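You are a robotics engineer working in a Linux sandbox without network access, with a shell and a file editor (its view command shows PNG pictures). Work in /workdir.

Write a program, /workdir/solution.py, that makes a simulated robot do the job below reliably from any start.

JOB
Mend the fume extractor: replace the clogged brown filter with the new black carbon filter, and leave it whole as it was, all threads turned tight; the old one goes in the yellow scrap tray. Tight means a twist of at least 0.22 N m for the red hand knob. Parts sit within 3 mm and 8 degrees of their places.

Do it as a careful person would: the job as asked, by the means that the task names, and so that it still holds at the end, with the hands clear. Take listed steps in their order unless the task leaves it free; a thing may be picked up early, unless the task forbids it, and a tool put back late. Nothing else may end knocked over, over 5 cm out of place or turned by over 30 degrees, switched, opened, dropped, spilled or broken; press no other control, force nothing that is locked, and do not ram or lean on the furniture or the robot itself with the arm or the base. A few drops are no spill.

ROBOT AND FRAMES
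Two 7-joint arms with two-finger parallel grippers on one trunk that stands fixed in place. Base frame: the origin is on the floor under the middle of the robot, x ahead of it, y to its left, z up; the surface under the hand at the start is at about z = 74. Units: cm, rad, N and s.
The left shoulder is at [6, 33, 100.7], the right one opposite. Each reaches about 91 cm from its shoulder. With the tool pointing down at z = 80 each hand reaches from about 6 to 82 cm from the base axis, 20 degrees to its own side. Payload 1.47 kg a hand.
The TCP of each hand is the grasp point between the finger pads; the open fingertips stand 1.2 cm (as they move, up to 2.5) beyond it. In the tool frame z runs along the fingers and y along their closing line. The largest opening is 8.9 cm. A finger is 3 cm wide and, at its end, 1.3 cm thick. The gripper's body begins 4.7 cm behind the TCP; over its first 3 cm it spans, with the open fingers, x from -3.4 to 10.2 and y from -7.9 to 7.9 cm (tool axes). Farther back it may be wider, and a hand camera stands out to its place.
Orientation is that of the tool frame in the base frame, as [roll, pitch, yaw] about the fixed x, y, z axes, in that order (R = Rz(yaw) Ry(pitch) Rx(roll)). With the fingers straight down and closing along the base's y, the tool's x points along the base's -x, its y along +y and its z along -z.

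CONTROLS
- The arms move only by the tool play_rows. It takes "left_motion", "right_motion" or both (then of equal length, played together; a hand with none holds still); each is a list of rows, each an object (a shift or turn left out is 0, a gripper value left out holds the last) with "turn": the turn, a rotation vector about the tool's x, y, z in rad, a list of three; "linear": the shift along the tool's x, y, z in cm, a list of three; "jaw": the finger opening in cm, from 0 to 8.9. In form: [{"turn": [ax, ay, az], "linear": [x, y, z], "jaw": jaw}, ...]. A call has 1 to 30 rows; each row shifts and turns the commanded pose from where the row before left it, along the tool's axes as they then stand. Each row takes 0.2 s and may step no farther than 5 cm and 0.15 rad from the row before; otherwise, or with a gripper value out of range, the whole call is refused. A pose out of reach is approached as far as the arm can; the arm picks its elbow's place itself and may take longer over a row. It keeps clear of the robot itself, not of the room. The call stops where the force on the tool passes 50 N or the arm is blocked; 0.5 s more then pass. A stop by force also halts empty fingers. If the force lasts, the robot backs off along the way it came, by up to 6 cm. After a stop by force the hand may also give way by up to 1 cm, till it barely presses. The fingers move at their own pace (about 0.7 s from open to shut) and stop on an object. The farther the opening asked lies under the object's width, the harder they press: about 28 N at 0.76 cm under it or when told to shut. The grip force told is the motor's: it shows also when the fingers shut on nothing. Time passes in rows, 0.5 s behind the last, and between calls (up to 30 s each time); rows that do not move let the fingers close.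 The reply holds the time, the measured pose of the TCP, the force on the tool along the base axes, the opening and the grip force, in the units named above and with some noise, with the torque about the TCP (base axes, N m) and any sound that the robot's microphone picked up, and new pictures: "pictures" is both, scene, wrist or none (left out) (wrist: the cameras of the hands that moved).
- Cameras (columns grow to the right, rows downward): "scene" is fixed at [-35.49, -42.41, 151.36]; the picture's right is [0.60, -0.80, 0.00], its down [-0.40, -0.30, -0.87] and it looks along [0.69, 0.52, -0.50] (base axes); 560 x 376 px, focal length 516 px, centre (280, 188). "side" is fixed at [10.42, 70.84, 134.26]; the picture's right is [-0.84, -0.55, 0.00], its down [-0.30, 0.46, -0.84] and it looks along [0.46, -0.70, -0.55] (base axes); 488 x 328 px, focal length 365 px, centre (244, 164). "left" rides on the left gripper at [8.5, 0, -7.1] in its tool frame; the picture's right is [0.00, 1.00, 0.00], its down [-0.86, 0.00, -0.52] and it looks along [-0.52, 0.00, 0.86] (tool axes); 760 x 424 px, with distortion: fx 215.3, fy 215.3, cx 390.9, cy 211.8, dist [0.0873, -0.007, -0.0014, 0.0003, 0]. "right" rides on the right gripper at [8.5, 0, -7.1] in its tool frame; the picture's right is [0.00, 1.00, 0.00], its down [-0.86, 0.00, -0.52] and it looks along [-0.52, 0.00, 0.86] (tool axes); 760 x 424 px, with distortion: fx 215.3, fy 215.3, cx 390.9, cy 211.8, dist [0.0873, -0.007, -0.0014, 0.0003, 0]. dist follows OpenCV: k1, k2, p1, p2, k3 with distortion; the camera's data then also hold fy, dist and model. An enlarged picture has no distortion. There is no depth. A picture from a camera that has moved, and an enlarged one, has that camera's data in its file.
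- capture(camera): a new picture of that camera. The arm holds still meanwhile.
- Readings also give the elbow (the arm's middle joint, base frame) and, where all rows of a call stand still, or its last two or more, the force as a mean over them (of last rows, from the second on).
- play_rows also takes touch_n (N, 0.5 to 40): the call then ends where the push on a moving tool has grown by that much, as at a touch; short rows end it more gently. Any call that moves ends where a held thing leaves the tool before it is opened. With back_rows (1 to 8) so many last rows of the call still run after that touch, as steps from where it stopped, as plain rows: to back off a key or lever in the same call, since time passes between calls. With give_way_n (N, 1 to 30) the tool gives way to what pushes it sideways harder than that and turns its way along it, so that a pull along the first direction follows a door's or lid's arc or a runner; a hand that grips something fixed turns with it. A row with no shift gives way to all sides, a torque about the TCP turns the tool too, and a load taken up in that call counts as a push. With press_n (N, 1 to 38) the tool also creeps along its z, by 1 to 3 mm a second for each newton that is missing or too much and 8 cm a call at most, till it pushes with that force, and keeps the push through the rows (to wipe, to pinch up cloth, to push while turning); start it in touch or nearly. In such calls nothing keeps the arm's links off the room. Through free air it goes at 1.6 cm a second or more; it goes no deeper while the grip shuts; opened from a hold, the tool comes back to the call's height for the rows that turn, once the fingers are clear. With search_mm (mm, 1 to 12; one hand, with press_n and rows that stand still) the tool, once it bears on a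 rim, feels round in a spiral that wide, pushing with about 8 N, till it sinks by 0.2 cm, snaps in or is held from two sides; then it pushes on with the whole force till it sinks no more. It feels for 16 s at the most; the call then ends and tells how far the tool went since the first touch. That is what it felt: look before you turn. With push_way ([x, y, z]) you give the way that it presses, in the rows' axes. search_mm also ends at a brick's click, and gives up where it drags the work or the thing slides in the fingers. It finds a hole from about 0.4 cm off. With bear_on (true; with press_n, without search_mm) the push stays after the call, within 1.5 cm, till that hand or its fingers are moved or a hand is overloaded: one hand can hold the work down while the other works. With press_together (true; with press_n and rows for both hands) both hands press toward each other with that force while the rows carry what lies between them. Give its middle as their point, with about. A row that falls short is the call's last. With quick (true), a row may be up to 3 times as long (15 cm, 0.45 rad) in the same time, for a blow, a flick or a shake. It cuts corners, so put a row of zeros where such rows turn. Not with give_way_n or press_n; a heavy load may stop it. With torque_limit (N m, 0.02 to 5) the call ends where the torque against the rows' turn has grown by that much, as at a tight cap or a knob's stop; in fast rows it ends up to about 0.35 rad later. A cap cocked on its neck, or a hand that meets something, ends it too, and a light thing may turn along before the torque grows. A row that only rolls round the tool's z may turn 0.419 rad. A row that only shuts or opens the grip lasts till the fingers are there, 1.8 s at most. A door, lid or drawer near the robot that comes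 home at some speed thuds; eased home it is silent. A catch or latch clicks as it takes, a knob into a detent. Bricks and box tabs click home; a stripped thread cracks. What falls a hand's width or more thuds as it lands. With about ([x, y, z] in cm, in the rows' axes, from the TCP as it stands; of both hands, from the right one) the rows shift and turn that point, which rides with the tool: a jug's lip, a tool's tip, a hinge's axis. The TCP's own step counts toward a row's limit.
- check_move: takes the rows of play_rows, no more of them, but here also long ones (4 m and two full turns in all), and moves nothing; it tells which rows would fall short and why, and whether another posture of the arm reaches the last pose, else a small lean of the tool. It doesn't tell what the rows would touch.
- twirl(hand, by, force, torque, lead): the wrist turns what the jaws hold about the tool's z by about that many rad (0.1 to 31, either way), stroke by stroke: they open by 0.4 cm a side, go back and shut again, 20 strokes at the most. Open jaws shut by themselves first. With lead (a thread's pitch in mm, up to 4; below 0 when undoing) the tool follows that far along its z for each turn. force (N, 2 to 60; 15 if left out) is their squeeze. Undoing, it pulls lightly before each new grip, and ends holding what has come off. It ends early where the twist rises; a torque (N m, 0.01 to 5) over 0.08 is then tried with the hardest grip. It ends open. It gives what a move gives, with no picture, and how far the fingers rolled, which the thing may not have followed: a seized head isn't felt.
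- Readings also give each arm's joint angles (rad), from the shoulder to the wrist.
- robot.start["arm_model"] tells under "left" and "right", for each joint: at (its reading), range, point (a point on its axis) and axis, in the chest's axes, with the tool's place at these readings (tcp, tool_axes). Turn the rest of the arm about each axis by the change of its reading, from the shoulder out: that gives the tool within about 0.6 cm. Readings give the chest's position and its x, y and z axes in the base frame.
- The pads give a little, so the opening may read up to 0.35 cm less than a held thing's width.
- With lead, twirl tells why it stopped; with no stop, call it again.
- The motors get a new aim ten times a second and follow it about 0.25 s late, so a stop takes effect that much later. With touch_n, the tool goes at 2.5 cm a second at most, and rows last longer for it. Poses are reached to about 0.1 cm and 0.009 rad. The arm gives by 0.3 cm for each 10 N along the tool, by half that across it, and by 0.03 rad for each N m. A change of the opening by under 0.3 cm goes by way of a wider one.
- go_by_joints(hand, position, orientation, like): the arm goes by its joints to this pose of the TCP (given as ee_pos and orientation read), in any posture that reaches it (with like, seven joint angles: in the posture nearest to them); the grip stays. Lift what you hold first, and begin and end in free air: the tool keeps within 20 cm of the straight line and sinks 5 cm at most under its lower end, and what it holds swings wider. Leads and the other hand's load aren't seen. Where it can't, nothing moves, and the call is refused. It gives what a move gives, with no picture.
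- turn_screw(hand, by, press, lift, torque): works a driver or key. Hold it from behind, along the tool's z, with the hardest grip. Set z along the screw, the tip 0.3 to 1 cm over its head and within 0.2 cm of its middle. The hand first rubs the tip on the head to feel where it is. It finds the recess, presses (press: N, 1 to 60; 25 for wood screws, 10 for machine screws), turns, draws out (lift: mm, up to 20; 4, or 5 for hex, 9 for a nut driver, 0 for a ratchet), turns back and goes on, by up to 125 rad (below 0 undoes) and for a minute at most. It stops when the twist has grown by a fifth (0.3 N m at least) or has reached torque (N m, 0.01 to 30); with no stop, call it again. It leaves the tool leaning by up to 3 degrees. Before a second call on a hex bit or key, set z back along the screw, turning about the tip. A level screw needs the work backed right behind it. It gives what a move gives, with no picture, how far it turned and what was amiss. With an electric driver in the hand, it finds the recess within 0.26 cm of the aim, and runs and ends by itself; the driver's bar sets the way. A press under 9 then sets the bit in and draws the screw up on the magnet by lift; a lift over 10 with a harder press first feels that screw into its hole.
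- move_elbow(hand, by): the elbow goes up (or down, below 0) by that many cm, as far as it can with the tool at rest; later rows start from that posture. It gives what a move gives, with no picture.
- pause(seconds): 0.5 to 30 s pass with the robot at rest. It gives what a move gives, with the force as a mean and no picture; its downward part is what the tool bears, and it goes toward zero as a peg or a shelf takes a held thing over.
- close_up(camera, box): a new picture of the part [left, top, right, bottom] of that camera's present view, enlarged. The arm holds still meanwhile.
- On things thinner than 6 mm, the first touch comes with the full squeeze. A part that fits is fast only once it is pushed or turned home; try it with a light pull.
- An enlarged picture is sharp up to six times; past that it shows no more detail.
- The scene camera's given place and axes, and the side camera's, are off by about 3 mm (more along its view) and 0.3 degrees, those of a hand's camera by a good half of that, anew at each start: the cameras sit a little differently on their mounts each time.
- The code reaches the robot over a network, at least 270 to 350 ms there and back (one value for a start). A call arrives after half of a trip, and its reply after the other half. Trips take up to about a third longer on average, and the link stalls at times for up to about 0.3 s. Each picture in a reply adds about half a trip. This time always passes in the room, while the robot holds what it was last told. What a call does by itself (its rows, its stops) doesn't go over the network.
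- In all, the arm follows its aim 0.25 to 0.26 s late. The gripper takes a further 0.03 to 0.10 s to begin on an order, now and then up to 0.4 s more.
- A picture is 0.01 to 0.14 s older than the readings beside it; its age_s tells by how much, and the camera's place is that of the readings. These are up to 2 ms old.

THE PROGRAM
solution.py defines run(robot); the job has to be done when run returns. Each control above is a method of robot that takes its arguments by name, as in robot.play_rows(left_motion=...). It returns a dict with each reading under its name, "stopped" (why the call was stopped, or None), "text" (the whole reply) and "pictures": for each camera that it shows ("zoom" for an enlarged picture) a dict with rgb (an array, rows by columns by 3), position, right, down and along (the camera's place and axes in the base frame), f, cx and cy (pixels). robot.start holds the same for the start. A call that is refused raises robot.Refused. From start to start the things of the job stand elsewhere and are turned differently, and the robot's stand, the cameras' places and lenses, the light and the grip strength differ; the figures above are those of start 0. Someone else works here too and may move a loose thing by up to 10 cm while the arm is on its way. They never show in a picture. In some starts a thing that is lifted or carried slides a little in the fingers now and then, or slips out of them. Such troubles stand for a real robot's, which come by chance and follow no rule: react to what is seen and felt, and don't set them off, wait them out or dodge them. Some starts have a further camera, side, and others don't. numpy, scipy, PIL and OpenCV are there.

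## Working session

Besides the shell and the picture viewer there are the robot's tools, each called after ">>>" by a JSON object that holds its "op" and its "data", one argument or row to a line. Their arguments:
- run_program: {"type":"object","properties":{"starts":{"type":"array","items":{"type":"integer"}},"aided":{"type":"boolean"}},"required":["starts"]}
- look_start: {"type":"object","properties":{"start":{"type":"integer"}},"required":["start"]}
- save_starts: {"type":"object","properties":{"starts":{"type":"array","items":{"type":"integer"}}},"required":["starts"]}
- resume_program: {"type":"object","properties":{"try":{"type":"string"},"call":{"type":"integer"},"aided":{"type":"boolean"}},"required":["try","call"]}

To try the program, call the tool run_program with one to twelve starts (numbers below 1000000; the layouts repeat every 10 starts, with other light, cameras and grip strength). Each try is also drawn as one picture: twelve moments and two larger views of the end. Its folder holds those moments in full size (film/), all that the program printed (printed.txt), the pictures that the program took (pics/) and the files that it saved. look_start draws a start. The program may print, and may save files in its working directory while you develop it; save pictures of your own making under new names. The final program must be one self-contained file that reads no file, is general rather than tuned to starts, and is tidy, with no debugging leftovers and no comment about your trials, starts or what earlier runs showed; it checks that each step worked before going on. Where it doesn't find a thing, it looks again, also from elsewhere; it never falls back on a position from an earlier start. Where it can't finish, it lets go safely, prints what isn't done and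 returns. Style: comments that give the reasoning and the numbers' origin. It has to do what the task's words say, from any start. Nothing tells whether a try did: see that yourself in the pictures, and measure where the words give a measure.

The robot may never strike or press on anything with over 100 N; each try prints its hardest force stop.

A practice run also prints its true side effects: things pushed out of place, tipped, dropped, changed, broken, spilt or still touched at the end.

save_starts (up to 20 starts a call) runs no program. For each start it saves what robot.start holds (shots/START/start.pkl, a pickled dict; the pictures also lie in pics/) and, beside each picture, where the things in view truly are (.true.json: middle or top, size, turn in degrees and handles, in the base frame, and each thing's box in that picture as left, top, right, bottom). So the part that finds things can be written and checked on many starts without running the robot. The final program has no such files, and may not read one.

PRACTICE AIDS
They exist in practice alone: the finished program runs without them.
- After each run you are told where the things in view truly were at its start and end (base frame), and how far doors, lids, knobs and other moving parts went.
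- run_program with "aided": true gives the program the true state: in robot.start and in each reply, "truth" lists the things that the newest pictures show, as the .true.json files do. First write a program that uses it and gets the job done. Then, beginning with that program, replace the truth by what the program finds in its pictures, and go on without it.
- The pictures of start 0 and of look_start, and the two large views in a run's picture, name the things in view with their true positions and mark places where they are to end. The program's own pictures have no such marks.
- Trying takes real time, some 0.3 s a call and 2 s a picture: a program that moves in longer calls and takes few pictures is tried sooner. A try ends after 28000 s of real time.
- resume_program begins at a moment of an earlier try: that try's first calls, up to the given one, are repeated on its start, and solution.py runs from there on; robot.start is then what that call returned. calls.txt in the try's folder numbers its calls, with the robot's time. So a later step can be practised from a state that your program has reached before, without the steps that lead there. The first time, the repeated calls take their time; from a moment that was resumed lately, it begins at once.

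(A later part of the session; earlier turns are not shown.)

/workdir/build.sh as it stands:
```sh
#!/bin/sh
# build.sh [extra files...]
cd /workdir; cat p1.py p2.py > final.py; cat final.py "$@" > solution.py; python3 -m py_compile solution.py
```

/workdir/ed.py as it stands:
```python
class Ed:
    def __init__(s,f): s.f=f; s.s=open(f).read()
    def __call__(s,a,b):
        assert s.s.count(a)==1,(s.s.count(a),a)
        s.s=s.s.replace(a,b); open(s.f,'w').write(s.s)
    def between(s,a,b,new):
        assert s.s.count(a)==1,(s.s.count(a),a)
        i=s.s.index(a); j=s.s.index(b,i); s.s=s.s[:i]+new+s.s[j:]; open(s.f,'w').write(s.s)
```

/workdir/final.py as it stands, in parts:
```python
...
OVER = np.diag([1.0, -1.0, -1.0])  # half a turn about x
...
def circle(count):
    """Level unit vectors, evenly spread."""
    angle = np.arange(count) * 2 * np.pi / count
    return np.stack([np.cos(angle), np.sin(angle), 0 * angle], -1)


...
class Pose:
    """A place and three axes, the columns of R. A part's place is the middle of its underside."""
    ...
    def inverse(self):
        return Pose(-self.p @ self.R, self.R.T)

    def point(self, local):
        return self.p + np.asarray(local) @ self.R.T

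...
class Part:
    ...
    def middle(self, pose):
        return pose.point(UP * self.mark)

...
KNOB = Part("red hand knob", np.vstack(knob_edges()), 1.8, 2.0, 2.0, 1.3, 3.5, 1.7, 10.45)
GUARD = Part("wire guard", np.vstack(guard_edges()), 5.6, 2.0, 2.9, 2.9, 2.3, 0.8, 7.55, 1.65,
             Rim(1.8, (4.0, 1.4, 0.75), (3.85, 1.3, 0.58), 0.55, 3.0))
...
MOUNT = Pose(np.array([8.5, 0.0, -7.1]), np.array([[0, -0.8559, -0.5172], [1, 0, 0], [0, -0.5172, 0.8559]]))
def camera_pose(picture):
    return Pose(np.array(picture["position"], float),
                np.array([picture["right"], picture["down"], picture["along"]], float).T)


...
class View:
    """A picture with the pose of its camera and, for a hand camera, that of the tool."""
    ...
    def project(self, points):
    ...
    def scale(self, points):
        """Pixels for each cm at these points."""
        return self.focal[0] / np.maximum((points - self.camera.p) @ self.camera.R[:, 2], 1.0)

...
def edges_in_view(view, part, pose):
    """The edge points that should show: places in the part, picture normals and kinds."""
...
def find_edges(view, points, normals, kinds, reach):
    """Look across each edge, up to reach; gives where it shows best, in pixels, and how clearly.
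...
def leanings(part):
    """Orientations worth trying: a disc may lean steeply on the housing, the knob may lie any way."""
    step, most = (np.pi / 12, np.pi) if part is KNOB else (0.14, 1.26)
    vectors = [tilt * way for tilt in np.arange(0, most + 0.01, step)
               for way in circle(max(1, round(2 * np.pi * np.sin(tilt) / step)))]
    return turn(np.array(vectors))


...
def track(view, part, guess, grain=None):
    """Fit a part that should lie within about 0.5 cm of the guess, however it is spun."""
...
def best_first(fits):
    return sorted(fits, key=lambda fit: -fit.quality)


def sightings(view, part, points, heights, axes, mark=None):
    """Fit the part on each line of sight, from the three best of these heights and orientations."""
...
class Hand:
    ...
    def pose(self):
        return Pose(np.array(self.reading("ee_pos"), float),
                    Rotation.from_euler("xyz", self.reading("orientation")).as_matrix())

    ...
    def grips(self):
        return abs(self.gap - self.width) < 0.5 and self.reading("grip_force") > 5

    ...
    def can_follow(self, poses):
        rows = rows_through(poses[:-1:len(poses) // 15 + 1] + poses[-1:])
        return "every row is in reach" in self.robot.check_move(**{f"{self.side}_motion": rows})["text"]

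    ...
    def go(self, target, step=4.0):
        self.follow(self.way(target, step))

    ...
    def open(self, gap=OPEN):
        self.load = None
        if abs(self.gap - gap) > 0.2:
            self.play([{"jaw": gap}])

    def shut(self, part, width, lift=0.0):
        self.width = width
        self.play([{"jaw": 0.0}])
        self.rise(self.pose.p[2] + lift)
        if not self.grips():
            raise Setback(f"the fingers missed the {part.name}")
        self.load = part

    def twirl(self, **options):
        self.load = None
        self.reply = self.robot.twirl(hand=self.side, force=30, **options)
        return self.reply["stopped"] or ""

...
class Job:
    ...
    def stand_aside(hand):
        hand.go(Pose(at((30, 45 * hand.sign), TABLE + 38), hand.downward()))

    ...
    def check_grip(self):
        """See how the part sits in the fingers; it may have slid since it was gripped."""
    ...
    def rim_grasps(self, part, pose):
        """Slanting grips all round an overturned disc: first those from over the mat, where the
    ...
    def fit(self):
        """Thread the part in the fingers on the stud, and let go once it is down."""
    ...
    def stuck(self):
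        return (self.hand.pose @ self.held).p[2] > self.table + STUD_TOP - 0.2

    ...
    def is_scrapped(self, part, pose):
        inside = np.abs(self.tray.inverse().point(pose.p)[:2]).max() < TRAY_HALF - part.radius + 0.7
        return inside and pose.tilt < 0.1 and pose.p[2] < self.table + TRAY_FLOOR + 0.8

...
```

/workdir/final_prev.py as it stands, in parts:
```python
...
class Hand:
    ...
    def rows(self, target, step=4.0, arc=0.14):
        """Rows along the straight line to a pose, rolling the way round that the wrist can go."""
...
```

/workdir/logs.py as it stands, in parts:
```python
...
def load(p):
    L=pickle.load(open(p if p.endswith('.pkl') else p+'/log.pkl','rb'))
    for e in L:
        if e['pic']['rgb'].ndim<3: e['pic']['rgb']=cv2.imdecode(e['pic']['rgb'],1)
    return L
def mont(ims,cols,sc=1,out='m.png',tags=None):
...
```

```bash
cd /workdir && python3 - <<'E'
from ed import Ed
e=Ed('p1.py')
e.between('"""Change the filter of the fume extractor with one hand','from dataclasses','''"""Change the filter of the fume extractor.

From the bottom up, the extractor's stud carries the filter, the wire guard and the red hand knob.
The hand on the extractor's side unscrews the knob, lays knob and guard on the mat, puts the brown
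filter in the scrap tray and builds the stack up again round the black filter.

Each part is found afresh before it is gripped, by fitting a model of its edges to a picture from
the hand's camera. The same fit tells how the part sits in the fingers, and whether it has come to
rest where it should. A part that has been moved or has slipped is thus sought and taken again: a
tumbled knob is stood up by pitching the hand, an overturned disc is pinched at its rim and laid
over, and the other hand fetches what lies out of reach.

Units are cm, rad and N. The robot's sizes are those of its description; the sizes and colours of
things were measured in the hand camera's pictures.
"""
''')
e('''    for reach in (0.5, 0.4, 0.3, 0.2, 0.15, 0.15):
''','''    for reach in (0.5, 0.4, 0.3, 0.2, 0.15, 0.15):  # at most half the 1.1 between the guard's rings
''')
e('''    pitch, half_wire = 0.025, 4
''','''    pitch, half_wire = 0.025, 4  # cm between samples, and samples across half of a wire 0.2 thick
''')
e('''    if part is GUARD:
        grey =''','''    if part is GUARD:  # a dark spot with an evenly pale ring round it, halfway out on the hub's face
        grey =''')
e('''        floor = 0.03
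    else:
''','''        floor = 0.03
    else:  # a blob at least half as wide as a hub; opening the mask wipes out the filters' thin rim
''')
e('''    heights, axes, mark=None):''' if False else '''    """Fit the part on each line of sight, from the three best of these heights and orientations."""
''','''    """Fit the part on each line of sight, from the three best of these heights and orientations.

    The lines pass through the part's mark, unless another height on its axis is given.
    """
''')
e=Ed('p2.py')
e('''        if part is not KNOB:
            fits += sightings(view, part, points, heights + part.height - part.recess, leanings(part) @ OVER, part.recess)
''','''        if part is not KNOB:  # an overturned disc shows the lower face of its hub
            fits += sightings(view, part, points, heights + part.height - part.recess,
                              leanings(part) @ OVER, part.recess)
''')
e('''        """The stud has a thread of 1 mm pitch; the knob comes off after six turns, or three calls."""
''','''        """The thread has 1 mm pitch and holds the knob by some six turns; one call makes about two."""
''')
e('''    def stand_aside(hand):
''','''    def stand_aside(hand):
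        """High and outside its own shoulder, where the other arm never comes."""
''')
e('''    def rim_grasps(self, part, pose):''','''    def rim_grasps(self, part, pose):''')
e('''    def stuck(self):
''','''    def stuck(self):
        """Whether the part in the fingers has its underside still level with the stud's top."""
''')
e('''    def is_scrapped(self, part, pose):
''','''    def is_scrapped(self, part, pose):
        """Flat on the tray's floor, allowing 0.7 for what the tray's measured place may be out by."""
''')
e('''    def shut(self, part, width, lift=0.0):
''','''    def shut(self, part, width, lift=0.0):
        """Grip; a disc that is pinched at its rim is first lifted, so that it can swing into line."""
''')
e('''    def grips(self):
''','''    def grips(self):
        """The motor's force shows on empty fingers too, so the gap must fit; it reads up to 0.35 small."""
''')
e('''    def twirl(self, **options):
''','''    def twirl(self, **options):
        """Turn the knob with a squeeze of 30 N, about that of shut fingers; tells why it stopped."""
''')
e('''        """Poses along the straight line to a target, rolling the way round that the wrist can go."""
''','''        """Poses along the straight line to a target, rolling the way round that the wrist can go.

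        The default arc keeps a row under its limit of 0.15.
        """
''')
e('''    def can_follow(self, poses):
''','''    def can_follow(self, poses):
        """Ask the robot, with the way thinned out to well under its 30 rows."""
''')
e('''        """Bring the open hand over the part, ready to go down for it; tells its pose, or None.
''','''        """Bring the open hand over the part, ready to go down for it; tells its pose, or None.
''')
e('''        if fit.quality < 0.75:  # between flat pads''','''        if fit.quality < CLEAR:  # between flat pads''')
e('''        if not any(fit.quality > 0.75 for fit in fits):''','''        if not any(fit.quality > CLEAR for fit in fits):''')
e('''TORQUE = 0.35''','''CLEAR = 0.75  # a quality that no better fit is worth seeking beyond
TORQUE = 0.35''')
e('''TRIES = 16
''','''TRIES = 16  # for each step; righting a tumbled knob alone may take four
''')
e('''                self.shunned.append(self.hand.pose.R)''','''                self.shunned.append(self.hand.pose.R)''')
e('''        if part is GUARD:  # its spokes as they were''','''        if part is GUARD:  # its spokes as they were''')
e('''        for attempt in range(4):
            self.check_grip()
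''','''        for attempt in range(4):  # from 0.7 over the stud's top to 1 below it
            self.check_grip()
''')
E
./build.sh; awk 'length > 120 {print FILENAME": "FNR": "$0}' p1.py p2.py; diff <(cat p1_v5.py p2_v5.py) final.py | grep '^[<>]' | grep -v '"""\|#' | cut -c1-130
```

```text
< The hand unscrews the knob, lays knob and guard on the mat, puts the brown filter in the scrap tray
< and builds the stack up again round the black filter. Each part is found afresh before it is
< gripped, by fitting a model of its edges to a picture; the same fit tells how the part sits in the
< fingers and whether it has come to rest where it should.
> The hand on the extractor's side unscrews the knob, lays knob and guard on the mat, puts the brown
> filter in the scrap tray and builds the stack up again round the black filter.
< Units are cm, rad and N. Sizes of things were measured in the hand camera's pictures.
> Each part is found afresh before it is gripped, by fitting a model of its edges to a picture from
> the hand's camera. The same fit tells how the part sits in the fingers, and whether it has come to
> rest where it should. A part that has been moved or has slipped is thus sought and taken again: a
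> tumbled knob is stood up by pitching the hand, an overturned disc is pinched at its rim and laid
> over, and the other hand fetches what lies out of reach.
> 
> Units are cm, rad and N. The robot's sizes are those of its description; the sizes and colours of
> things were measured in the hand camera's pictures.
<     pitch, half_wire = 0.025, 4
<     for reach in (0.5, 0.4, 0.3, 0.2, 0.15, 0.15):
<     if part is GUARD:
<     else:
> 
>     The lines pass through the part's mark, unless another height on its axis is given.
> 
>         The default arc keeps a row under its limit of 0.15.
< TRIES = 16
<         if part is not KNOB:
<             fits += sightings(view, part, points, heights + part.height - part.recess, leanings(part) @ OVER, part.recess)
>             fits += sightings(view, part, points, heights + part.height - part.recess,
>                               leanings(part) @ OVER, part.recess)
<         if not any(fit.quality > 0.75 for fit in fits):
>         if not any(fit.quality > CLEAR for fit in fits):
<         for attempt in range(4):
```

```bash
cd /workdir && sed -i 's/^CLEAR = 0.75.*/CLEAR = 0.75  # from this quality on, no better fit is sought/' p2.py && ./build.sh && cmp solution.py final.py && cp final.py final_A.py && cp p1.py p1_v6.py && cp p2.py p2_v6.py && md5sum solution.py
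```

```text
aa6c7cacc48fe5353eecab3cbf2353ab  solution.py
```

>>> {"op": "run_program", "data": {
  "starts": [100,101,102,103,104,105,106,107,108,109,110,111]
}}

```text
start 100: the program ran to its end; ended at 844 s after 320 calls; force stops 0; side effects: none; picture: runs/024_start100/film.png
truly, at the start (base frame, cm): black carbon filter middle [47.7, -1.9, 75.3], turned 130.0 degrees; wire guard middle [60.5, 11.0, 83.0], turned -90.0 degrees; red hand knob middle [60.5, 11.0, 85.5], turned -90.0 degrees; clogged brown filter middle [60.5, 11.0, 81.9], turned -90.0 degrees; fume scrap top [46.5, 27.5, 74.4], turned -90.0 degrees; yellow scrap tray middle [46.5, 27.5, 75.5], turned -90.0 degrees; brown probe block middle [39.7, -20.5, 75.2], turned -84.0 degrees; brown probe block middle [39.7, -25.3, 75.2], turned -90.0 degrees; brown probe block middle [39.7, -30.1, 75.2], turned -83.0 degrees; white end stop middle [58.0, -23.0, 75.6], turned -90.0 degrees; clear press plate middle [48.5, -30.0, 75.6], turned -90.0 degrees; brown probe block middle [39.7, -34.9, 75.2], turned -96.0 degrees
truly, at the end (base frame, cm): black carbon filter middle [60.6, 11.0, 81.9], turned 133.0 degrees; wire guard middle [60.4, 11.0, 83.0], turned -90.0 degrees; red hand knob middle [60.5, 11.0, 85.4], turned 42.0 degrees; clogged brown filter middle [46.6, 27.7, 75.7], turned -92.0 degrees; fume scrap top [46.5, 27.5, 74.4], turned -90.0 degrees; yellow scrap tray middle [46.5, 27.5, 75.5], turned -90.0 degrees; brown probe block middle [39.7, -44.5, 75.2], turned -92.0 degrees; brown probe block middle [39.7, -39.7, 75.2], turned -89.0 degrees; brown probe block middle [39.7, -34.9, 75.2], turned -96.0 degrees; leaflet middle [82.0, 10.9, 87.3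], turned -102.0 degrees; brown probe block middle [39.7, -30.1, 75.2], turned -83.0 degrees; sample strip middle [48.5, -51.5, 75.5], turned -90.0 degrees; brown probe block middle [39.7, -20.5, 75.2], turned -84.0 degrees; brown probe block middle [39.7, -25.3, 75.2], turned -90.0 degrees; clear press plate middle [48.5, -30.0, 75.6], turned -90.0 degrees
Trying again: the red hand knob cannot be made out in the fingers.
Trying again: the red hand knob cannot be made out in the fingers.
Trying again: the red hand knob cannot be made out in the fingers.
Done: the black filter is in, the knob is tight and the brown filter lies in the tray.

start 101: the program ran to its end; ended at 652 s after 200 calls; force stops 0; side effects: none; picture: runs/024_start101/film.png
truly, at the start (base frame, cm): black carbon filter middle [42.2, -21.1, 75.3], turned 21.0 degrees; wire guard middle [55.5, -4.0, 83.0], turned -90.0 degrees; red hand knob middle [55.5, -4.0, 85.5], turned -90.0 degrees; clogged brown filter middle [55.5, -4.0, 81.9], turned -90.0 degrees; fume scrap top [41.5, 12.5, 74.4], turned -90.0 degrees; brown probe block middle [34.7, -35.5, 75.2], turned -84.0 degrees; yellow scrap tray middle [41.5, 12.5, 75.5], turned -90.0 degrees; brown probe block middle [34.7, -40.3, 75.2], turned -90.0 degrees; white end stop middle [53.0, -38.0, 75.6], turned -90.0 degrees; brown probe block middle [34.7, -45.1, 75.2], turned -83.0 degrees; clear press plate middle [43.5, -45.0, 75.6], turned -90.0 degrees
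truly, at the end (base frame, cm): black carbon filter middle [55.6, -4.0, 81.9], turned 19.0 degrees; wire guard middle [55.5, -4.1, 83.0], turned -90.0 degrees; red hand knob middle [55.5, -4.0, 85.4], turned -152.0 degrees; clogged brown filter middle [41.4, 12.4, 75.7], turned -87.0 degrees; fume scrap top [41.5, 12.5, 74.4], turned -90.0 degrees; yellow scrap tray middle [41.5, 12.5, 75.5], turned -90.0 degrees; leaflet middle [79.0, -10.9, 87.3], turned -96.0 degrees; brown probe block middle [34.7, -35.5, 75.2], turned -84.0 degrees
Done: the black filter is in, the knob is tight and the brown filter lies in the tray.

start 102: the program ran to its end; ended at 678 s after 233 calls; force stops 0; side effects: none; picture: runs/024_start102/film.png
truly, at the start (base frame, cm): black carbon filter middle [43.8, -11.2, 75.3], turned 147.0 degrees; wire guard middle [60.5, 6.0, 83.0], turned -90.0 degrees; red hand knob middle [60.5, 6.0, 85.5], turned -90.0 degrees; clogged brown filter middle [60.5, 6.0, 81.9], turned -90.0 degrees; fume scrap top [46.5, 22.5, 74.4], turned -90.0 degrees; yellow scrap tray middle [46.5, 22.5, 75.5], turned -90.0 degrees; brown probe block middle [39.7, -25.5, 75.2], turned -84.0 degrees; brown probe block middle [39.7, -30.3, 75.2], turned -90.0 degrees; brown probe block middle [39.7, -35.1, 75.2], turned -83.0 degrees
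truly, at the end (base frame, cm): black carbon filter middle [60.6, 6.0, 81.9], turned 150.0 degrees; wire guard middle [60.4, 6.0, 83.0], turned -89.0 degrees; red hand knob middle [60.5, 6.0, 85.4], turned 51.0 degrees; clogged brown filter middle [46.6, 22.7, 75.7], turned -92.0 degrees; fume scrap top [46.5, 22.5, 74.4], turned -90.0 degrees; yellow scrap tray middle [46.5, 22.5, 75.5], turned -90.0 degrees; brown probe block middle [39.7, -44.7, 75.2], turned -89.0 degrees; brown probe block middle [39.7, -49.5, 75.2], turned -92.0 degrees; brown probe block middle [39.7, -39.9, 75.2], turned -96.0 degrees; brown probe block middle [39.7, -35.1, 75.2], turned -83.0 degrees; brown probe block middle [39.7, -30.3, 75.2], turned -90.0 degrees; clear press plate middle [48.5, -35.0, 75.6], turned -90.0 degrees; sample strip middle [48.5, -56.5, 75.5], turned -90.0 degrees; brown probe block middle [39.7, -25.5, 75.2], turned -84.0 degrees; leaflet middle [85.6, 4.2, 87.3], turned -81.0 degrees
Done: the black filter is in, the knob is tight and the brown filter lies in the tray.

start 103: the program ran to its end; ended at 831 s after 320 calls; force stops 0; side effects: none; picture: runs/024_start103/film.png
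truly, at the start (base frame, cm): black carbon filter middle [46.8, -7.8, 75.3], turned -49.0 degrees; wire guard middle [55.5, 6.0, 83.0], turned -90.0 degrees; red hand knob middle [55.5, 6.0, 85.5], turned -90.0 degrees; clogged brown filter middle [55.5, 6.0, 81.9], turned -90.0 degrees; fume scrap top [41.5, 22.5, 74.4], turned -90.0 degrees; yellow scrap tray middle [41.5, 22.5, 75.5], turned -90.0 degrees; brown probe block middle [34.7, -25.5, 75.2], turned -84.0 degrees; brown probe block middle [34.7, -30.3, 75.2], turned -90.0 degrees; white end stop middle [53.0, -28.0, 75.6], turned -90.0 degrees; brown probe block middle [34.7, -35.1, 75.2], turned -83.0 degrees; clear press plate middle [43.5, -35.0, 75.6], turned -90.0 degrees; brown probe block middle [34.7, -39.9, 75.2], turned -96.0 degrees; white end stop middle [61.2, -29.0, 75.6], turned 90.0 degrees
truly, at the end (base frame, cm): black carbon filter middle [55.6, 6.0, 81.9], turned -46.0 degrees; wire guard middle [55.5, 6.0, 83.0], turned -91.0 degrees; red hand knob middle [55.5, 6.0, 85.4], turned 60.0 degrees; clogged brown filter middle [41.5, 22.7, 75.7], turned -92.0 degrees; fume scrap top [41.5, 22.5, 74.4], turned -90.0 degrees; yellow scrap tray middle [41.5, 22.5, 75.5], turned -90.0 degrees; brown probe block middle [34.7, -44.7, 75.2], turned -89.0 degrees; brown probe block middle [34.7, -49.5, 75.2], turned -92.0 degrees; brown probe block middle [34.7, -39.9, 75.2], turned -96.0 degrees; brown probe block middle [34.7, -35.1, 75.2], turned -83.0 degrees; leaflet middle [76.1, 8.0, 87.3], turned -84.0 degrees; brown probe block middle [34.7, -30.3, 75.2], turned -90.0 degrees; clear press plate middle [43.5, -35.0, 75.6], turned -90.0 degrees; sample strip middle [43.5, -56.5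, 75.5], turned -90.0 degrees; brown probe block middle [34.7, -25.5, 75.2], turned -84.0 degrees
Trying again: the red hand knob cannot be made out in the fingers.
Trying again: the red hand knob cannot be made out in the fingers.
Trying again: the red hand knob cannot be made out in the fingers.
Done: the black filter is in, the knob is tight and the brown filter lies in the tray.

start 104: the program ran to its end; ended at 655 s after 203 calls; force stops 0; side effects: none; picture: runs/024_start104/film.png
truly, at the start (base frame, cm): black carbon filter middle [55.6, -19.8, 75.3], turned 151.0 degrees; wire guard middle [65.5, -4.0, 83.0], turned -90.0 degrees; red hand knob middle [65.5, -4.0, 85.5], turned -90.0 degrees; clogged brown filter middle [65.5, -4.0, 81.9], turned -90.0 degrees; fume scrap top [51.5, 12.5, 74.4], turned -90.0 degrees; yellow scrap tray middle [51.5, 12.5, 75.5], turned -90.0 degrees; brown probe block middle [44.7, -35.5, 75.2], turned -84.0 degrees; brown probe block middle [44.7, -40.3, 75.2], turned -90.0 degrees
truly, at the end (base frame, cm): black carbon filter middle [65.5, -4.0, 81.9], turned 148.0 degrees; wire guard middle [65.4, -4.0, 83.0], turned -90.0 degrees; red hand knob middle [65.5, -4.0, 85.4], turned -132.0 degrees; clogged brown filter middle [51.4, 12.6, 75.7], turned -88.0 degrees; fume scrap top [51.5, 12.5, 74.4], turned -90.0 degrees; yellow scrap tray middle [51.5, 12.5, 75.5], turned -90.0 degrees; leaflet middle [86.6, -7.7, 87.3], turned -101.0 degrees; brown probe block middle [44.7, -35.5, 75.2], turned -84.0 degrees
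Done: the black filter is in, the knob is tight and the brown filter lies in the tray.

start 105: the program ran to its end; ended at 678 s after 209 calls; force stops 0; side effects: none; picture: runs/024_start105/film.png
truly, at the start (base frame, cm): black carbon filter middle [52.7, 1.2, 75.3], turned 111.0 degrees; wire guard middle [65.5, 11.0, 83.0], turned -90.0 degrees; red hand knob middle [65.5, 11.0, 85.5], turned -90.0 degrees; clogged brown filter middle [65.5, 11.0, 81.9], turned -90.0 degrees; fume scrap top [51.5, 27.5, 74.4], turned -90.0 degrees; brown probe block middle [44.7, -20.5, 75.2], turned -84.0 degrees; yellow scrap tray middle [51.5, 27.5, 75.5], turned -90.0 degrees; brown probe block middle [44.7, -25.3, 75.2], turned -90.0 degrees; brown probe block middle [44.7, -30.1, 75.2], turned -83.0 degrees; clear press plate middle [53.5, -30.0, 75.6], turned -90.0 degrees; brown probe block middle [44.7, -34.9, 75.2], turned -96.0 degrees; white end stop middle [63.0, -23.0, 75.6], turned -90.0 degrees
truly, at the end (base frame, cm): black carbon filter middle [65.6, 11.0, 81.9], turned 116.0 degrees; wire guard middle [65.5, 11.1, 83.0], turned -90.0 degrees; red hand knob middle [65.5, 11.0, 85.4], turned 52.0 degrees; clogged brown filter middle [51.6, 27.8, 75.7], turned -92.0 degrees; fume scrap top [51.5, 27.5, 74.4], turned -90.0 degrees; yellow scrap tray middle [51.5, 27.5, 75.5], turned -90.0 degrees; leaflet middle [85.2, 5.3, 87.3], turned -96.0 degrees; brown probe block middle [44.7, -44.5, 75.2], turned -92.0 degrees; brown probe block middle [44.7, -39.7, 75.2], turned -89.0 degrees; brown probe block middle [44.7, -34.9, 75.2], turned -96.0 degrees; brown probe block middle [44.7, -30.1, 75.2], turned -83.0 degrees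; brown probe block middle [44.7, -20.5, 75.2], turned -84.0 degrees; sample strip middle [53.5, -51.5, 75.5], turned -90.0 degrees; brown probe block middle [44.7, -25.3, 75.2], turned -90.0 degrees
Done: the black filter is in, the knob is tight and the brown filter lies in the tray.

start 106: the program ran to its end; ended at 665 s after 215 calls; force stops 0; side effects: none; picture: runs/024_start106/film.png
truly, at the start (base frame, cm): black carbon filter middle [42.8, -2.3, 75.3], turned 72.0 degrees; wire guard middle [55.5, 6.0, 83.0], turned -90.0 degrees; red hand knob middle [55.5, 6.0, 85.5], turned -90.0 degrees; clogged brown filter middle [55.5, 6.0, 81.9], turned -90.0 degrees; fume scrap top [41.5, 22.5, 74.4], turned -90.0 degrees; yellow scrap tray middle [41.5, 22.5, 75.5], turned -90.0 degrees; brown probe block middle [34.7, -25.5, 75.2], turned -84.0 degrees; brown probe block middle [34.7, -30.3, 75.2], turned -90.0 degrees; white end stop middle [53.0, -28.0, 75.6], turned -90.0 degrees; clear press plate middle [43.5, -35.0, 75.6], turned -90.0 degrees; brown probe block middle [34.7, -35.1, 75.2], turned -83.0 degrees
truly, at the end (base frame, cm): black carbon filter middle [55.5, 6.0, 81.9], turned 73.0 degrees; wire guard middle [55.5, 5.9, 83.0], turned -91.0 degrees; red hand knob middle [55.5, 6.0, 85.4], turned 49.0 degrees; clogged brown filter middle [41.6, 22.5, 75.7], turned -92.0 degrees; fume scrap top [41.5, 22.5, 74.4], turned -90.0 degrees; yellow scrap tray middle [41.5, 22.5, 75.5], turned -90.0 degrees; brown probe block middle [34.7, -44.7, 75.2], turned -88.0 degrees; brown probe block middle [34.7, -49.5, 75.2], turned -92.0 degrees; brown probe block middle [34.7, -39.9, 75.2], turned -96.0 degrees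; brown probe block middle [34.7, -35.1, 75.2], turned -83.0 degrees; brown probe block middle [34.7, -30.3, 75.2], turned -90.0 degrees; clear press plate middle [43.5, -35.0, 75.6], turned -90.0 degrees; sample strip middle [43.5, -56.5, 75.5], turned -90.0 degrees; leaflet middle [78.2, 5.1, 87.3], turned -89.0 degrees; brown probe block middle [34.7, -25.5, 75.2], turned -84.0 degrees
Done: the black filter is in, the knob is tight and the brown filter lies in the tray.

start 107: the program ran to its end; ended at 662 s after 222 calls; force stops 0; side effects: none; picture: runs/024_start107/film.png
truly, at the start (base frame, cm): black carbon filter middle [45.7, -9.6, 75.3], turned 133.0 degrees; wire guard middle [60.5, -4.0, 83.0], turned -90.0 degrees; red hand knob middle [60.5, -4.0, 85.5], turned -90.0 degrees; clogged brown filter middle [60.5, -4.0, 81.9], turned -90.0 degrees; fume scrap top [46.5, 12.5, 74.4], turned -90.0 degrees; yellow scrap tray middle [46.5, 12.5, 75.5], turned -90.0 degrees; brown probe block middle [39.7, -35.5, 75.2], turned -84.0 degrees; brown probe block middle [39.7, -40.3, 75.2], turned -90.0 degrees; white end stop middle [58.0, -38.0, 75.6], turned -90.0 degrees; clear press plate middle [48.5, -45.0, 75.6], turned -90.0 degrees; brown probe block middle [39.7, -45.1, 75.2], turned -83.0 degrees; white end stop middle [66.2, -39.0, 75.6], turned 90.0 degrees; brown probe block middle [39.7, -49.9, 75.2], turned -96.0 degrees
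truly, at the end (base frame, cm): black carbon filter middle [60.6, -4.0, 81.9], turned 130.0 degrees; wire guard middle [60.4, -4.0, 83.0], turned -90.0 degrees; red hand knob middle [60.5, -4.0, 85.4], turned -136.0 degrees; clogged brown filter middle [46.3, 12.6, 75.7], turned -87.0 degrees; fume scrap top [46.5, 12.5, 74.4], turned -90.0 degrees; yellow scrap tray middle [46.5, 12.5, 75.5], turned -90.0 degrees; brown probe block middle [39.7, -35.5, 75.2], turned -84.0 degrees; leaflet middle [87.3, -5.1, 87.3], turned -78.0 degrees
Done: the black filter is in, the knob is tight and the brown filter lies in the tray.

start 108: the program ran to its end; ended at 829 s after 294 calls; force stops 0; side effects: none; picture: runs/024_start108/film.png
truly, at the start (base frame, cm): black carbon filter middle [43.0, -20.6, 75.3], turned 82.0 degrees; wire guard middle [60.5, -9.0, 83.0], turned -90.0 degrees; red hand knob middle [60.5, -9.0, 85.5], turned -90.0 degrees; clogged brown filter middle [60.5, -9.0, 81.9], turned -90.0 degrees; fume scrap top [46.5, 7.5, 74.4], turned -90.0 degrees; brown probe block middle [39.7, -40.5, 75.2], turned -84.0 degrees; yellow scrap tray middle [46.5, 7.5, 75.5], turned -90.0 degrees; brown probe block middle [39.7, -45.3, 75.2], turned -90.0 degrees; brown probe block middle [39.7, -50.1, 75.2], turned -83.0 degrees; clear press plate middle [48.5, -50.0, 75.6], turned -90.0 degrees; white end stop middle [58.0, -43.0, 75.6], turned -90.0 degrees
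truly, at the end (base frame, cm): black carbon filter middle [60.6, -9.0, 81.9], turned 82.0 degrees; wire guard middle [60.6, -8.9, 83.0], turned -90.0 degrees; red hand knob middle [60.5, -9.0, 85.4], turned -95.0 degrees; clogged brown filter middle [46.7, 7.7, 75.7], turned -88.0 degrees; fume scrap top [46.5, 7.5, 74.4], turned -90.0 degrees; yellow scrap tray middle [46.5, 7.5, 75.5], turned -90.0 degrees; leaflet middle [79.8, -17.8, 87.3], turned -89.0 degrees; brown probe block middle [39.7, -40.5, 75.2], turned -84.0 degrees
Trying again: the wire guard slipped out of the fingers.
Trying again: the red hand knob cannot be made out in the fingers.
Done: the black filter is in, the knob is tight and the brown filter lies in the tray.

start 109: the program ran to its end; ended at 643 s after 205 calls; force stops 0; side effects: none; picture: runs/024_start109/film.png
truly, at the start (base frame, cm): black carbon filter middle [51.6, -22.7, 75.3], turned 94.0 degrees; wire guard middle [60.5, -4.0, 83.0], turned -90.0 degrees; red hand knob middle [60.5, -4.0, 85.5], turned -90.0 degrees; clogged brown filter middle [60.5, -4.0, 81.9], turned -90.0 degrees; fume scrap top [46.5, 12.5, 74.4], turned -90.0 degrees; brown probe block middle [39.7, -35.5, 75.2], turned -84.0 degrees; yellow scrap tray middle [46.5, 12.5, 75.5], turned -90.0 degrees; brown probe block middle [39.7, -40.3, 75.2], turned -90.0 degrees
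truly, at the end (base frame, cm): black carbon filter middle [60.5, -4.1, 81.9], turned 91.0 degrees; wire guard middle [60.4, -4.0, 83.0], turned -90.0 degrees; red hand knob middle [60.5, -4.0, 85.4], turned -131.0 degrees; clogged brown filter middle [46.5, 12.5, 75.7], turned -88.0 degrees; fume scrap top [46.5, 12.5, 74.4], turned -90.0 degrees; yellow scrap tray middle [46.5, 12.5, 75.5], turned -90.0 degrees; leaflet middle [83.6, -10.2, 87.3], turned -108.0 degrees; brown probe block middle [39.7, -35.5, 75.2], turned -84.0 degrees
Done: the black filter is in, the knob is tight and the brown filter lies in the tray.

start 110: the program ran to its end; ended at 708 s after 218 calls; force stops 0; side effects: none; picture: runs/024_start110/film.png
truly, at the start (base frame, cm): black carbon filter middle [47.7, -1.8, 75.3], turned 130.0 degrees; wire guard middle [60.5, 11.0, 83.0], turned -90.0 degrees; red hand knob middle [60.5, 11.0, 85.5], turned -90.0 degrees; clogged brown filter middle [60.5, 11.0, 81.9], turned -90.0 degrees; fume scrap top [46.5, 27.5, 74.4], turned -90.0 degrees; yellow scrap tray middle [46.5, 27.5, 75.5], turned -90.0 degrees; brown probe block middle [39.7, -20.5, 75.2], turned -84.0 degrees; brown probe block middle [39.7, -25.3, 75.2], turned -90.0 degrees
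truly, at the end (base frame, cm): black carbon filter middle [60.5, 11.0, 81.9], turned 133.0 degrees; wire guard middle [60.4, 11.0, 83.0], turned -90.0 degrees; red hand knob middle [60.5, 11.0, 85.4], turned 37.0 degrees; clogged brown filter middle [46.5, 27.8, 75.7], turned -92.0 degrees; fume scrap top [46.5, 27.5, 74.4], turned -90.0 degrees; yellow scrap tray middle [46.5, 27.5, 75.5], turned -90.0 degrees; brown probe block middle [39.7, -44.5, 75.2], turned -92.0 degrees; brown probe block middle [39.7, -39.7, 75.2], turned -88.0 degrees; brown probe block middle [39.7, -34.9, 75.2], turned -96.0 degrees; leaflet middle [82.0, 10.9, 87.3], turned -102.0 degrees; brown probe block middle [39.7, -30.1, 75.2], turned -83.0 degrees; sample strip middle [48.5, -51.5, 75.5], turned -90.0 degrees; brown probe block middle [39.7, -25.3, 75.2], turned -90.0 degrees; brown probe block middle [39.7, -20.5, 75.2], turned -84.0 degrees; clear press plate middle [48.5, -30.0, 75.6], turned -90.0 degrees
Done: the black filter is in, the knob is tight and the brown filter lies in the tray.

start 111: the program ran to its end; ended at 734 s after 251 calls; force stops 0; side effects: none; picture: runs/024_start111/film.png
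truly, at the start (base frame, cm): black carbon filter middle [42.2, -21.1, 75.3], turned 21.0 degrees; wire guard middle [55.5, -4.0, 83.0], turned -90.0 degrees; red hand knob middle [55.5, -4.0, 85.5], turned -90.0 degrees; clogged brown filter middle [55.5, -4.0, 81.9], turned -90.0 degrees; fume scrap top [41.5, 12.5, 74.4], turned -90.0 degrees; yellow scrap tray middle [41.5, 12.5, 75.5], turned -90.0 degrees; brown probe block middle [34.7, -35.5, 75.2], turned -84.0 degrees; white end stop middle [53.0, -38.0, 75.6], turned -90.0 degrees; brown probe block middle [34.7, -40.3, 75.2], turned -90.0 degrees; clear press plate middle [43.5, -45.0, 75.6], turned -90.0 degrees; brown probe block middle [34.7, -45.1, 75.2], turned -83.0 degrees; white end stop middle [61.2, -39.0, 75.6], turned 90.0 degrees; brown probe block middle [34.7, -49.9, 75.2], turned -96.0 degrees
truly, at the end (base frame, cm): black carbon filter middle [55.5, -4.0, 81.9], turned 19.0 degrees; wire guard middle [55.5, -4.0, 83.0], turned -90.0 degrees; red hand knob middle [55.5, -4.0, 85.4], turned -127.0 degrees; clogged brown filter middle [41.5, 12.7, 75.7], turned -88.0 degrees; fume scrap top [41.5, 12.5, 74.4], turned -90.0 degrees; yellow scrap tray middle [41.5, 12.5, 75.5], turned -90.0 degrees; leaflet middle [79.0, -10.9, 87.3], turned -96.0 degrees; brown probe block middle [34.7, -35.5, 75.2], turned -84.0 degrees
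Trying again: the red hand knob cannot be made out in the fingers.
Done: the black filter is in, the knob is tight and the brown filter lies in the tray.
```

```bash
cd /workdir && ls runs/024_start100 runs/024_start100/pics | head -20; ls runs/024_start100/pics | wc -l; sed -n '185,320p' runs/024_start100/calls.txt | cut -c1-60 | awk '{printf "%s | ", $0} NR%4==0 {print ""}' | cut -c1-220 | head -40
```

```text
runs/024_start100:
calls.txt
film
film.png
pics
printed.txt
solution.py

runs/024_start100/pics:
000_left.json
000_left.png
000_right.json
000_right.png
000_scene.json
000_scene.png
000_side.json
000_side.png
001_right.json
001_right.png
002_zoom.json
178
185 461.6 s play_rows | 186 463.0 s play_rows | 187 464.4 s play_rows | 188 464.8 s close_up | 
189 467.5 s check_move | 190 467.9 s check_move | 191 472.2 s play_rows | 192 472.5 s close_up | 
193 475.5 s check_move | 194 475.9 s check_move | 195 479.9 s play_rows | 196 483.1 s play_rows | 
197 484.3 s play_rows | 198 485.9 s play_rows | 199 487.6 s play_rows | 200 489.4 s play_rows | 
201 491.4 s play_rows | 202 493.6 s go_by_joints | 203 493.9 s capture | 204 496.0 s play_rows | 
205 496.4 s close_up | 206 497.2 s check_move | 207 499.2 s play_rows | 208 505.1 s play_rows | 
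209 505.4 s close_up | 210 506.2 s check_move | 211 508.3 s play_rows | 212 509.5 s play_rows | 
213 511.8 s play_rows | 214 512.1 s close_up | 215 514.1 s play_rows | 216 515.5 s play_rows | 
217 515.8 s close_up | 218 516.4 s check_move | 219 516.7 s check_move | 220 520.7 s play_rows | 
221 521.1 s close_up | 222 525.0 s play_rows | 223 526.2 s play_rows | 224 527.5 s play_rows | 
225 528.7 s play_rows | 226 529.9 s play_rows | 227 531.2 s play_rows | 228 533.3 s play_rows | 
229 533.6 s close_up | 230 537.1 s check_move | 231 537.4 s check_move | 232 541.5 s play_rows | 
233 544.9 s play_rows | 234 546.1 s play_rows | 235 547.9 s play_rows | 236 549.7 s play_rows | 
237 551.5 s play_rows | 238 553.3 s play_rows | 239 553.6 s capture | 240 555.5 s play_rows | 
241 555.9 s close_up | 242 556.9 s check_move | 243 562.8 s play_rows | 244 563.1 s close_up | 
245 564.0 s check_move | 246 566.1 s play_rows | 247 568.3 s play_rows | 248 568.6 s close_up | 
249 570.1 s play_rows | 250 571.3 s play_rows | 251 572.8 s play_rows | 252 573.0 s close_up | 
253 573.7 s check_move | 254 574.0 s check_move | 255 578.1 s play_rows | 256 578.5 s close_up | 
257 581.8 s play_rows | 258 583.0 s play_rows | 259 585.1 s play_rows | 260 585.4 s close_up | 
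261 589.3 s play_rows | 262 589.6 s close_up | 263 593.4 s play_rows | 264 594.6 s play_rows | 
265 595.9 s play_rows | 266 597.1 s play_rows | 267 598.4 s play_rows | 268 600.9 s play_rows | 
269 601.1 s close_up | 270 603.9 s check_move | 271 604.3 s check_move | 272 608.4 s play_rows | 
273 611.6 s play_rows | 274 612.8 s play_rows | 275 614.4 s play_rows | 276 616.1 s play_rows | 
277 617.9 s play_rows | 278 620.0 s play_rows | 279 620.3 s capture | 280 622.2 s play_rows | 
281 622.5 s close_up | 282 623.3 s check_move | 283 625.4 s play_rows | 284 631.2 s play_rows | 
285 631.5 s close_up | 286 632.4 s check_move | 287 634.4 s play_rows | 288 636.5 s play_rows | 
289 636.8 s close_up | 290 638.2 s play_rows | 291 640.0 s play_rows | 292 641.4 s play_rows | 
293 641.7 s close_up | 294 642.3 s check_move | 295 642.6 s check_move | 296 646.8 s play_rows | 
297 647.2 s close_up | 298 650.5 s play_rows | 299 651.7 s play_rows | 300 654.1 s play_rows | 
301 654.4 s close_up | 302 658.8 s play_rows | 303 660.6 s play_rows | 304 660.9 s close_up | 
305 664.2 s play_rows | 306 727.1 s twirl | 307 727.4 s close_up | 308 729.1 s play_rows | 
309 730.3 s play_rows | 310 731.5 s play_rows | 311 732.8 s play_rows | 312 734.0 s play_rows | 
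313 735.2 s play_rows | 314 799.1 s twirl | 315 799.4 s close_up | 316 837.8 s twirl | 
317 839.7 s play_rows | 318 840.0 s close_up | 319 841.7 s play_rows | 320 843.8 s play_rows | 
```

```bash
cd /workdir && python3 - <<'E'
import re,glob,cv2,numpy as np,logs
def pics(run):
    calls=[l.split() for l in open(f'runs/{run}/calls.txt')]
    ns=[int(c[0]) for c in calls if len(c)>3 and c[3] in('capture','close_up')]
    fs=sorted(f for f in glob.glob(f'runs/{run}/pics/*.png') if not '/000_' in f)
    return dict(zip(ns,fs))
P=pics('024_start100')
ns=[178,181,184,188,192,214,217,221,229,252,256,260,262,269,293,297,301,304]
ns=[n for n in sorted(P) if n>=170 and 'zoom' in P[n]][:24]
ims=[cv2.resize(cv2.imread(P[n])[...,::-1],(260,260)) for n in ns]
logs.mont(ims,6,1,tags=ns)
print(ns)
E
```

```text
[174, 178, 182, 188, 192, 205, 209, 214, 217, 221, 229, 241, 244, 248, 252, 256, 260, 262, 269, 281, 285, 289, 293, 297]
```

View /workdir/m.png

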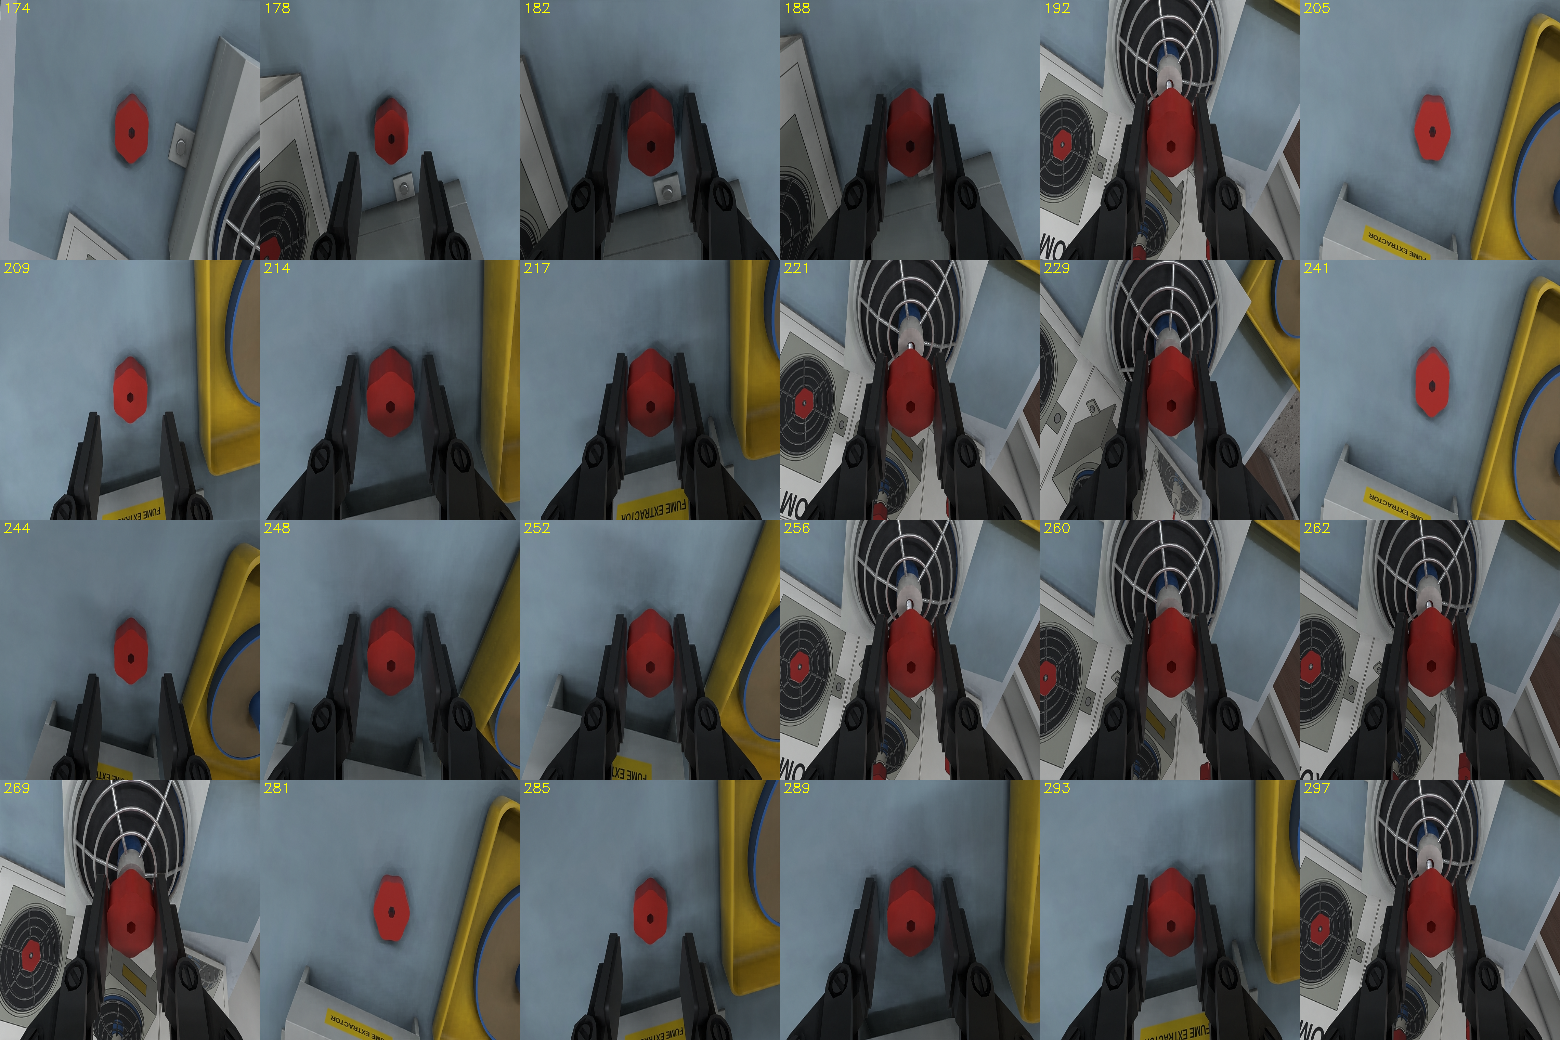

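```bash
cd /workdir && cat runs/024_start100/pics/002_zoom.json | tr -d ' \n' | cut -c1-500; echo; cat > rp.py <<'E'
import re,glob,json,cv2,numpy as np,logs
from final import *
def pics(run):
    calls=[l.split() for l in open(f'runs/{run}/calls.txt')]
    ns=[int(c[0]) for c in calls if len(c)>3 and c[3] in('capture','close_up')]
    fs=sorted(f for f in glob.glob(f'runs/{run}/pics/*.png') if not '/000_' in f)
    return dict(zip(ns,fs))
def view(f,gap=3.5):
    p=json.load(open(f[:-3]+'json')); p['rgb']=cv2.imread(f)[...,::-1]
    cam=camera_pose(p); return View(p,cam,cam@MOUNT.inverse(),gap)
E
python3 - <<'E'
from rp import *
P=pics('024_start100')
for n in (188,192,217,221,229,252,256,260,262,269,293,297,301):
    v=view(P[n]); 
    best=None
    for dx in (-.3,0,.3):
      for dy in (-.3,0,.3):
        g=Pose(v.tool.point([dx,dy,3.0]))
        f=track(v,KNOB,g)
        if best is None or f.quality>best.quality: best=f
    f2=track(v,KNOB,best.pose)
    h=v.tool.inverse()@best.pose
    print(n,v.rgb.shape,round(best.quality,2),round(f2.quality,2),h.p.round(2),np.degrees(best.pose.tilt).round(1),round(np.degrees(h.spin)),len(edges_in_view(v,KNOB,best.pose)[0]))
E
```

```text
{"position":[30.54,-3.55,112.63],"right":[0.0007,1.0,0.0002],"down":[0.8557,-0.0007,0.5174],"along":[0.5174,-0.0001,-0.8557],"f":822.2,"cx":88.8,"cy":-23.3,"age_s":0.098}

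188 (422, 760, 3) 0.68 0.67 [-0.15  0.06  2.97] 0.5 80 69
192 (422, 760, 3) 0.52 0.52 [0.08 0.03 2.77] 1.0 -153 69
217 (422, 760, 3) 0.99 0.99 [0.02 0.06 2.74] 0.6 130 69
221 (422, 760, 3) 0.59 0.59 [0.14 0.03 2.61] 1.2 113 70
229 (422, 760, 3) 0.5 0.44 [0.41 0.27 2.45] 13.3 117 69
252 (422, 760, 3) 0.99 0.99 [-0.01  0.06  2.84] 1.0 155 70
256 (422, 760, 3) 0.62 0.62 [-0.23 -0.05  2.99] 2.6 116 69
260 (422, 760, 3) 0.61 0.61 [-0.19 -0.05  2.97] 0.1 124 69
262 (422, 760, 3) 0.59 0.59 [-0.25 -0.06  3.  ] 0.2 117 68
269 (422, 760, 3) 0.47 0.55 [-0.24  0.08  3.05] 0.6 54 66
293 (422, 760, 3) 1.0 1.0 [0.1  0.08 2.78] 0.6 -91 69
297 (422, 760, 3) 0.64 0.64 [-0.01 -0.01  2.85] 0.1 102 70
301 (422, 760, 3) 0.64 0.64 [-0.14 -0.06  2.82] 3.4 97 69
```

```bash
cd /workdir && cat >> rp.py <<'E'
def draw(v,part,pose,half=110,sc=3):
    local,normals,kinds=edges_in_view(v,part,pose); pts=pose.point(local)
    found,cl=find_edges(v,pts,normals,kinds,0.15); px=v.project(pts); s=v.scale(pts)
    ok=(np.abs(((px-found)*normals).sum(1)/s)<np.maximum(.07,.8/s))&(cl>.7)
    c=v.project(part.middle(pose)).astype(int); o=np.maximum(c-half,0)
    im=np.clip(v.rgb[o[1]:o[1]+2*half,o[0]:o[0]+2*half]*1.6,0,255).astype(np.uint8)
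    im=cv2.resize(im,None,fx=sc,fy=sc,interpolation=cv2.INTER_CUBIC)
    for p,k,c_ in zip(px,ok,cl):
        cv2.circle(im,tuple(((p-o+.5)*sc).astype(int).tolist()),2,(0,255,0) if k else ((255,255,0) if c_>.7 else (0,200,255)),-1)
    return im
E
python3 - <<'E'
from rp import *
P=pics('024_start100'); ims=[];tags=[]
for n in (188,192,217,221,229,269):
    v=view(P[n]); 
    best=best_first([track(v,KNOB,Pose(v.tool.point([dx,dy,3.0]))) for dx in (-.3,0,.3) for dy in (-.3,0,.3)])[0]
    ims.append(draw(v,KNOB,best.pose,100,2)); tags.append(f'{n} {best.quality:.2f}')
logs.mont(ims,3,1,tags=tags)
E
```

```text
(no output)
```

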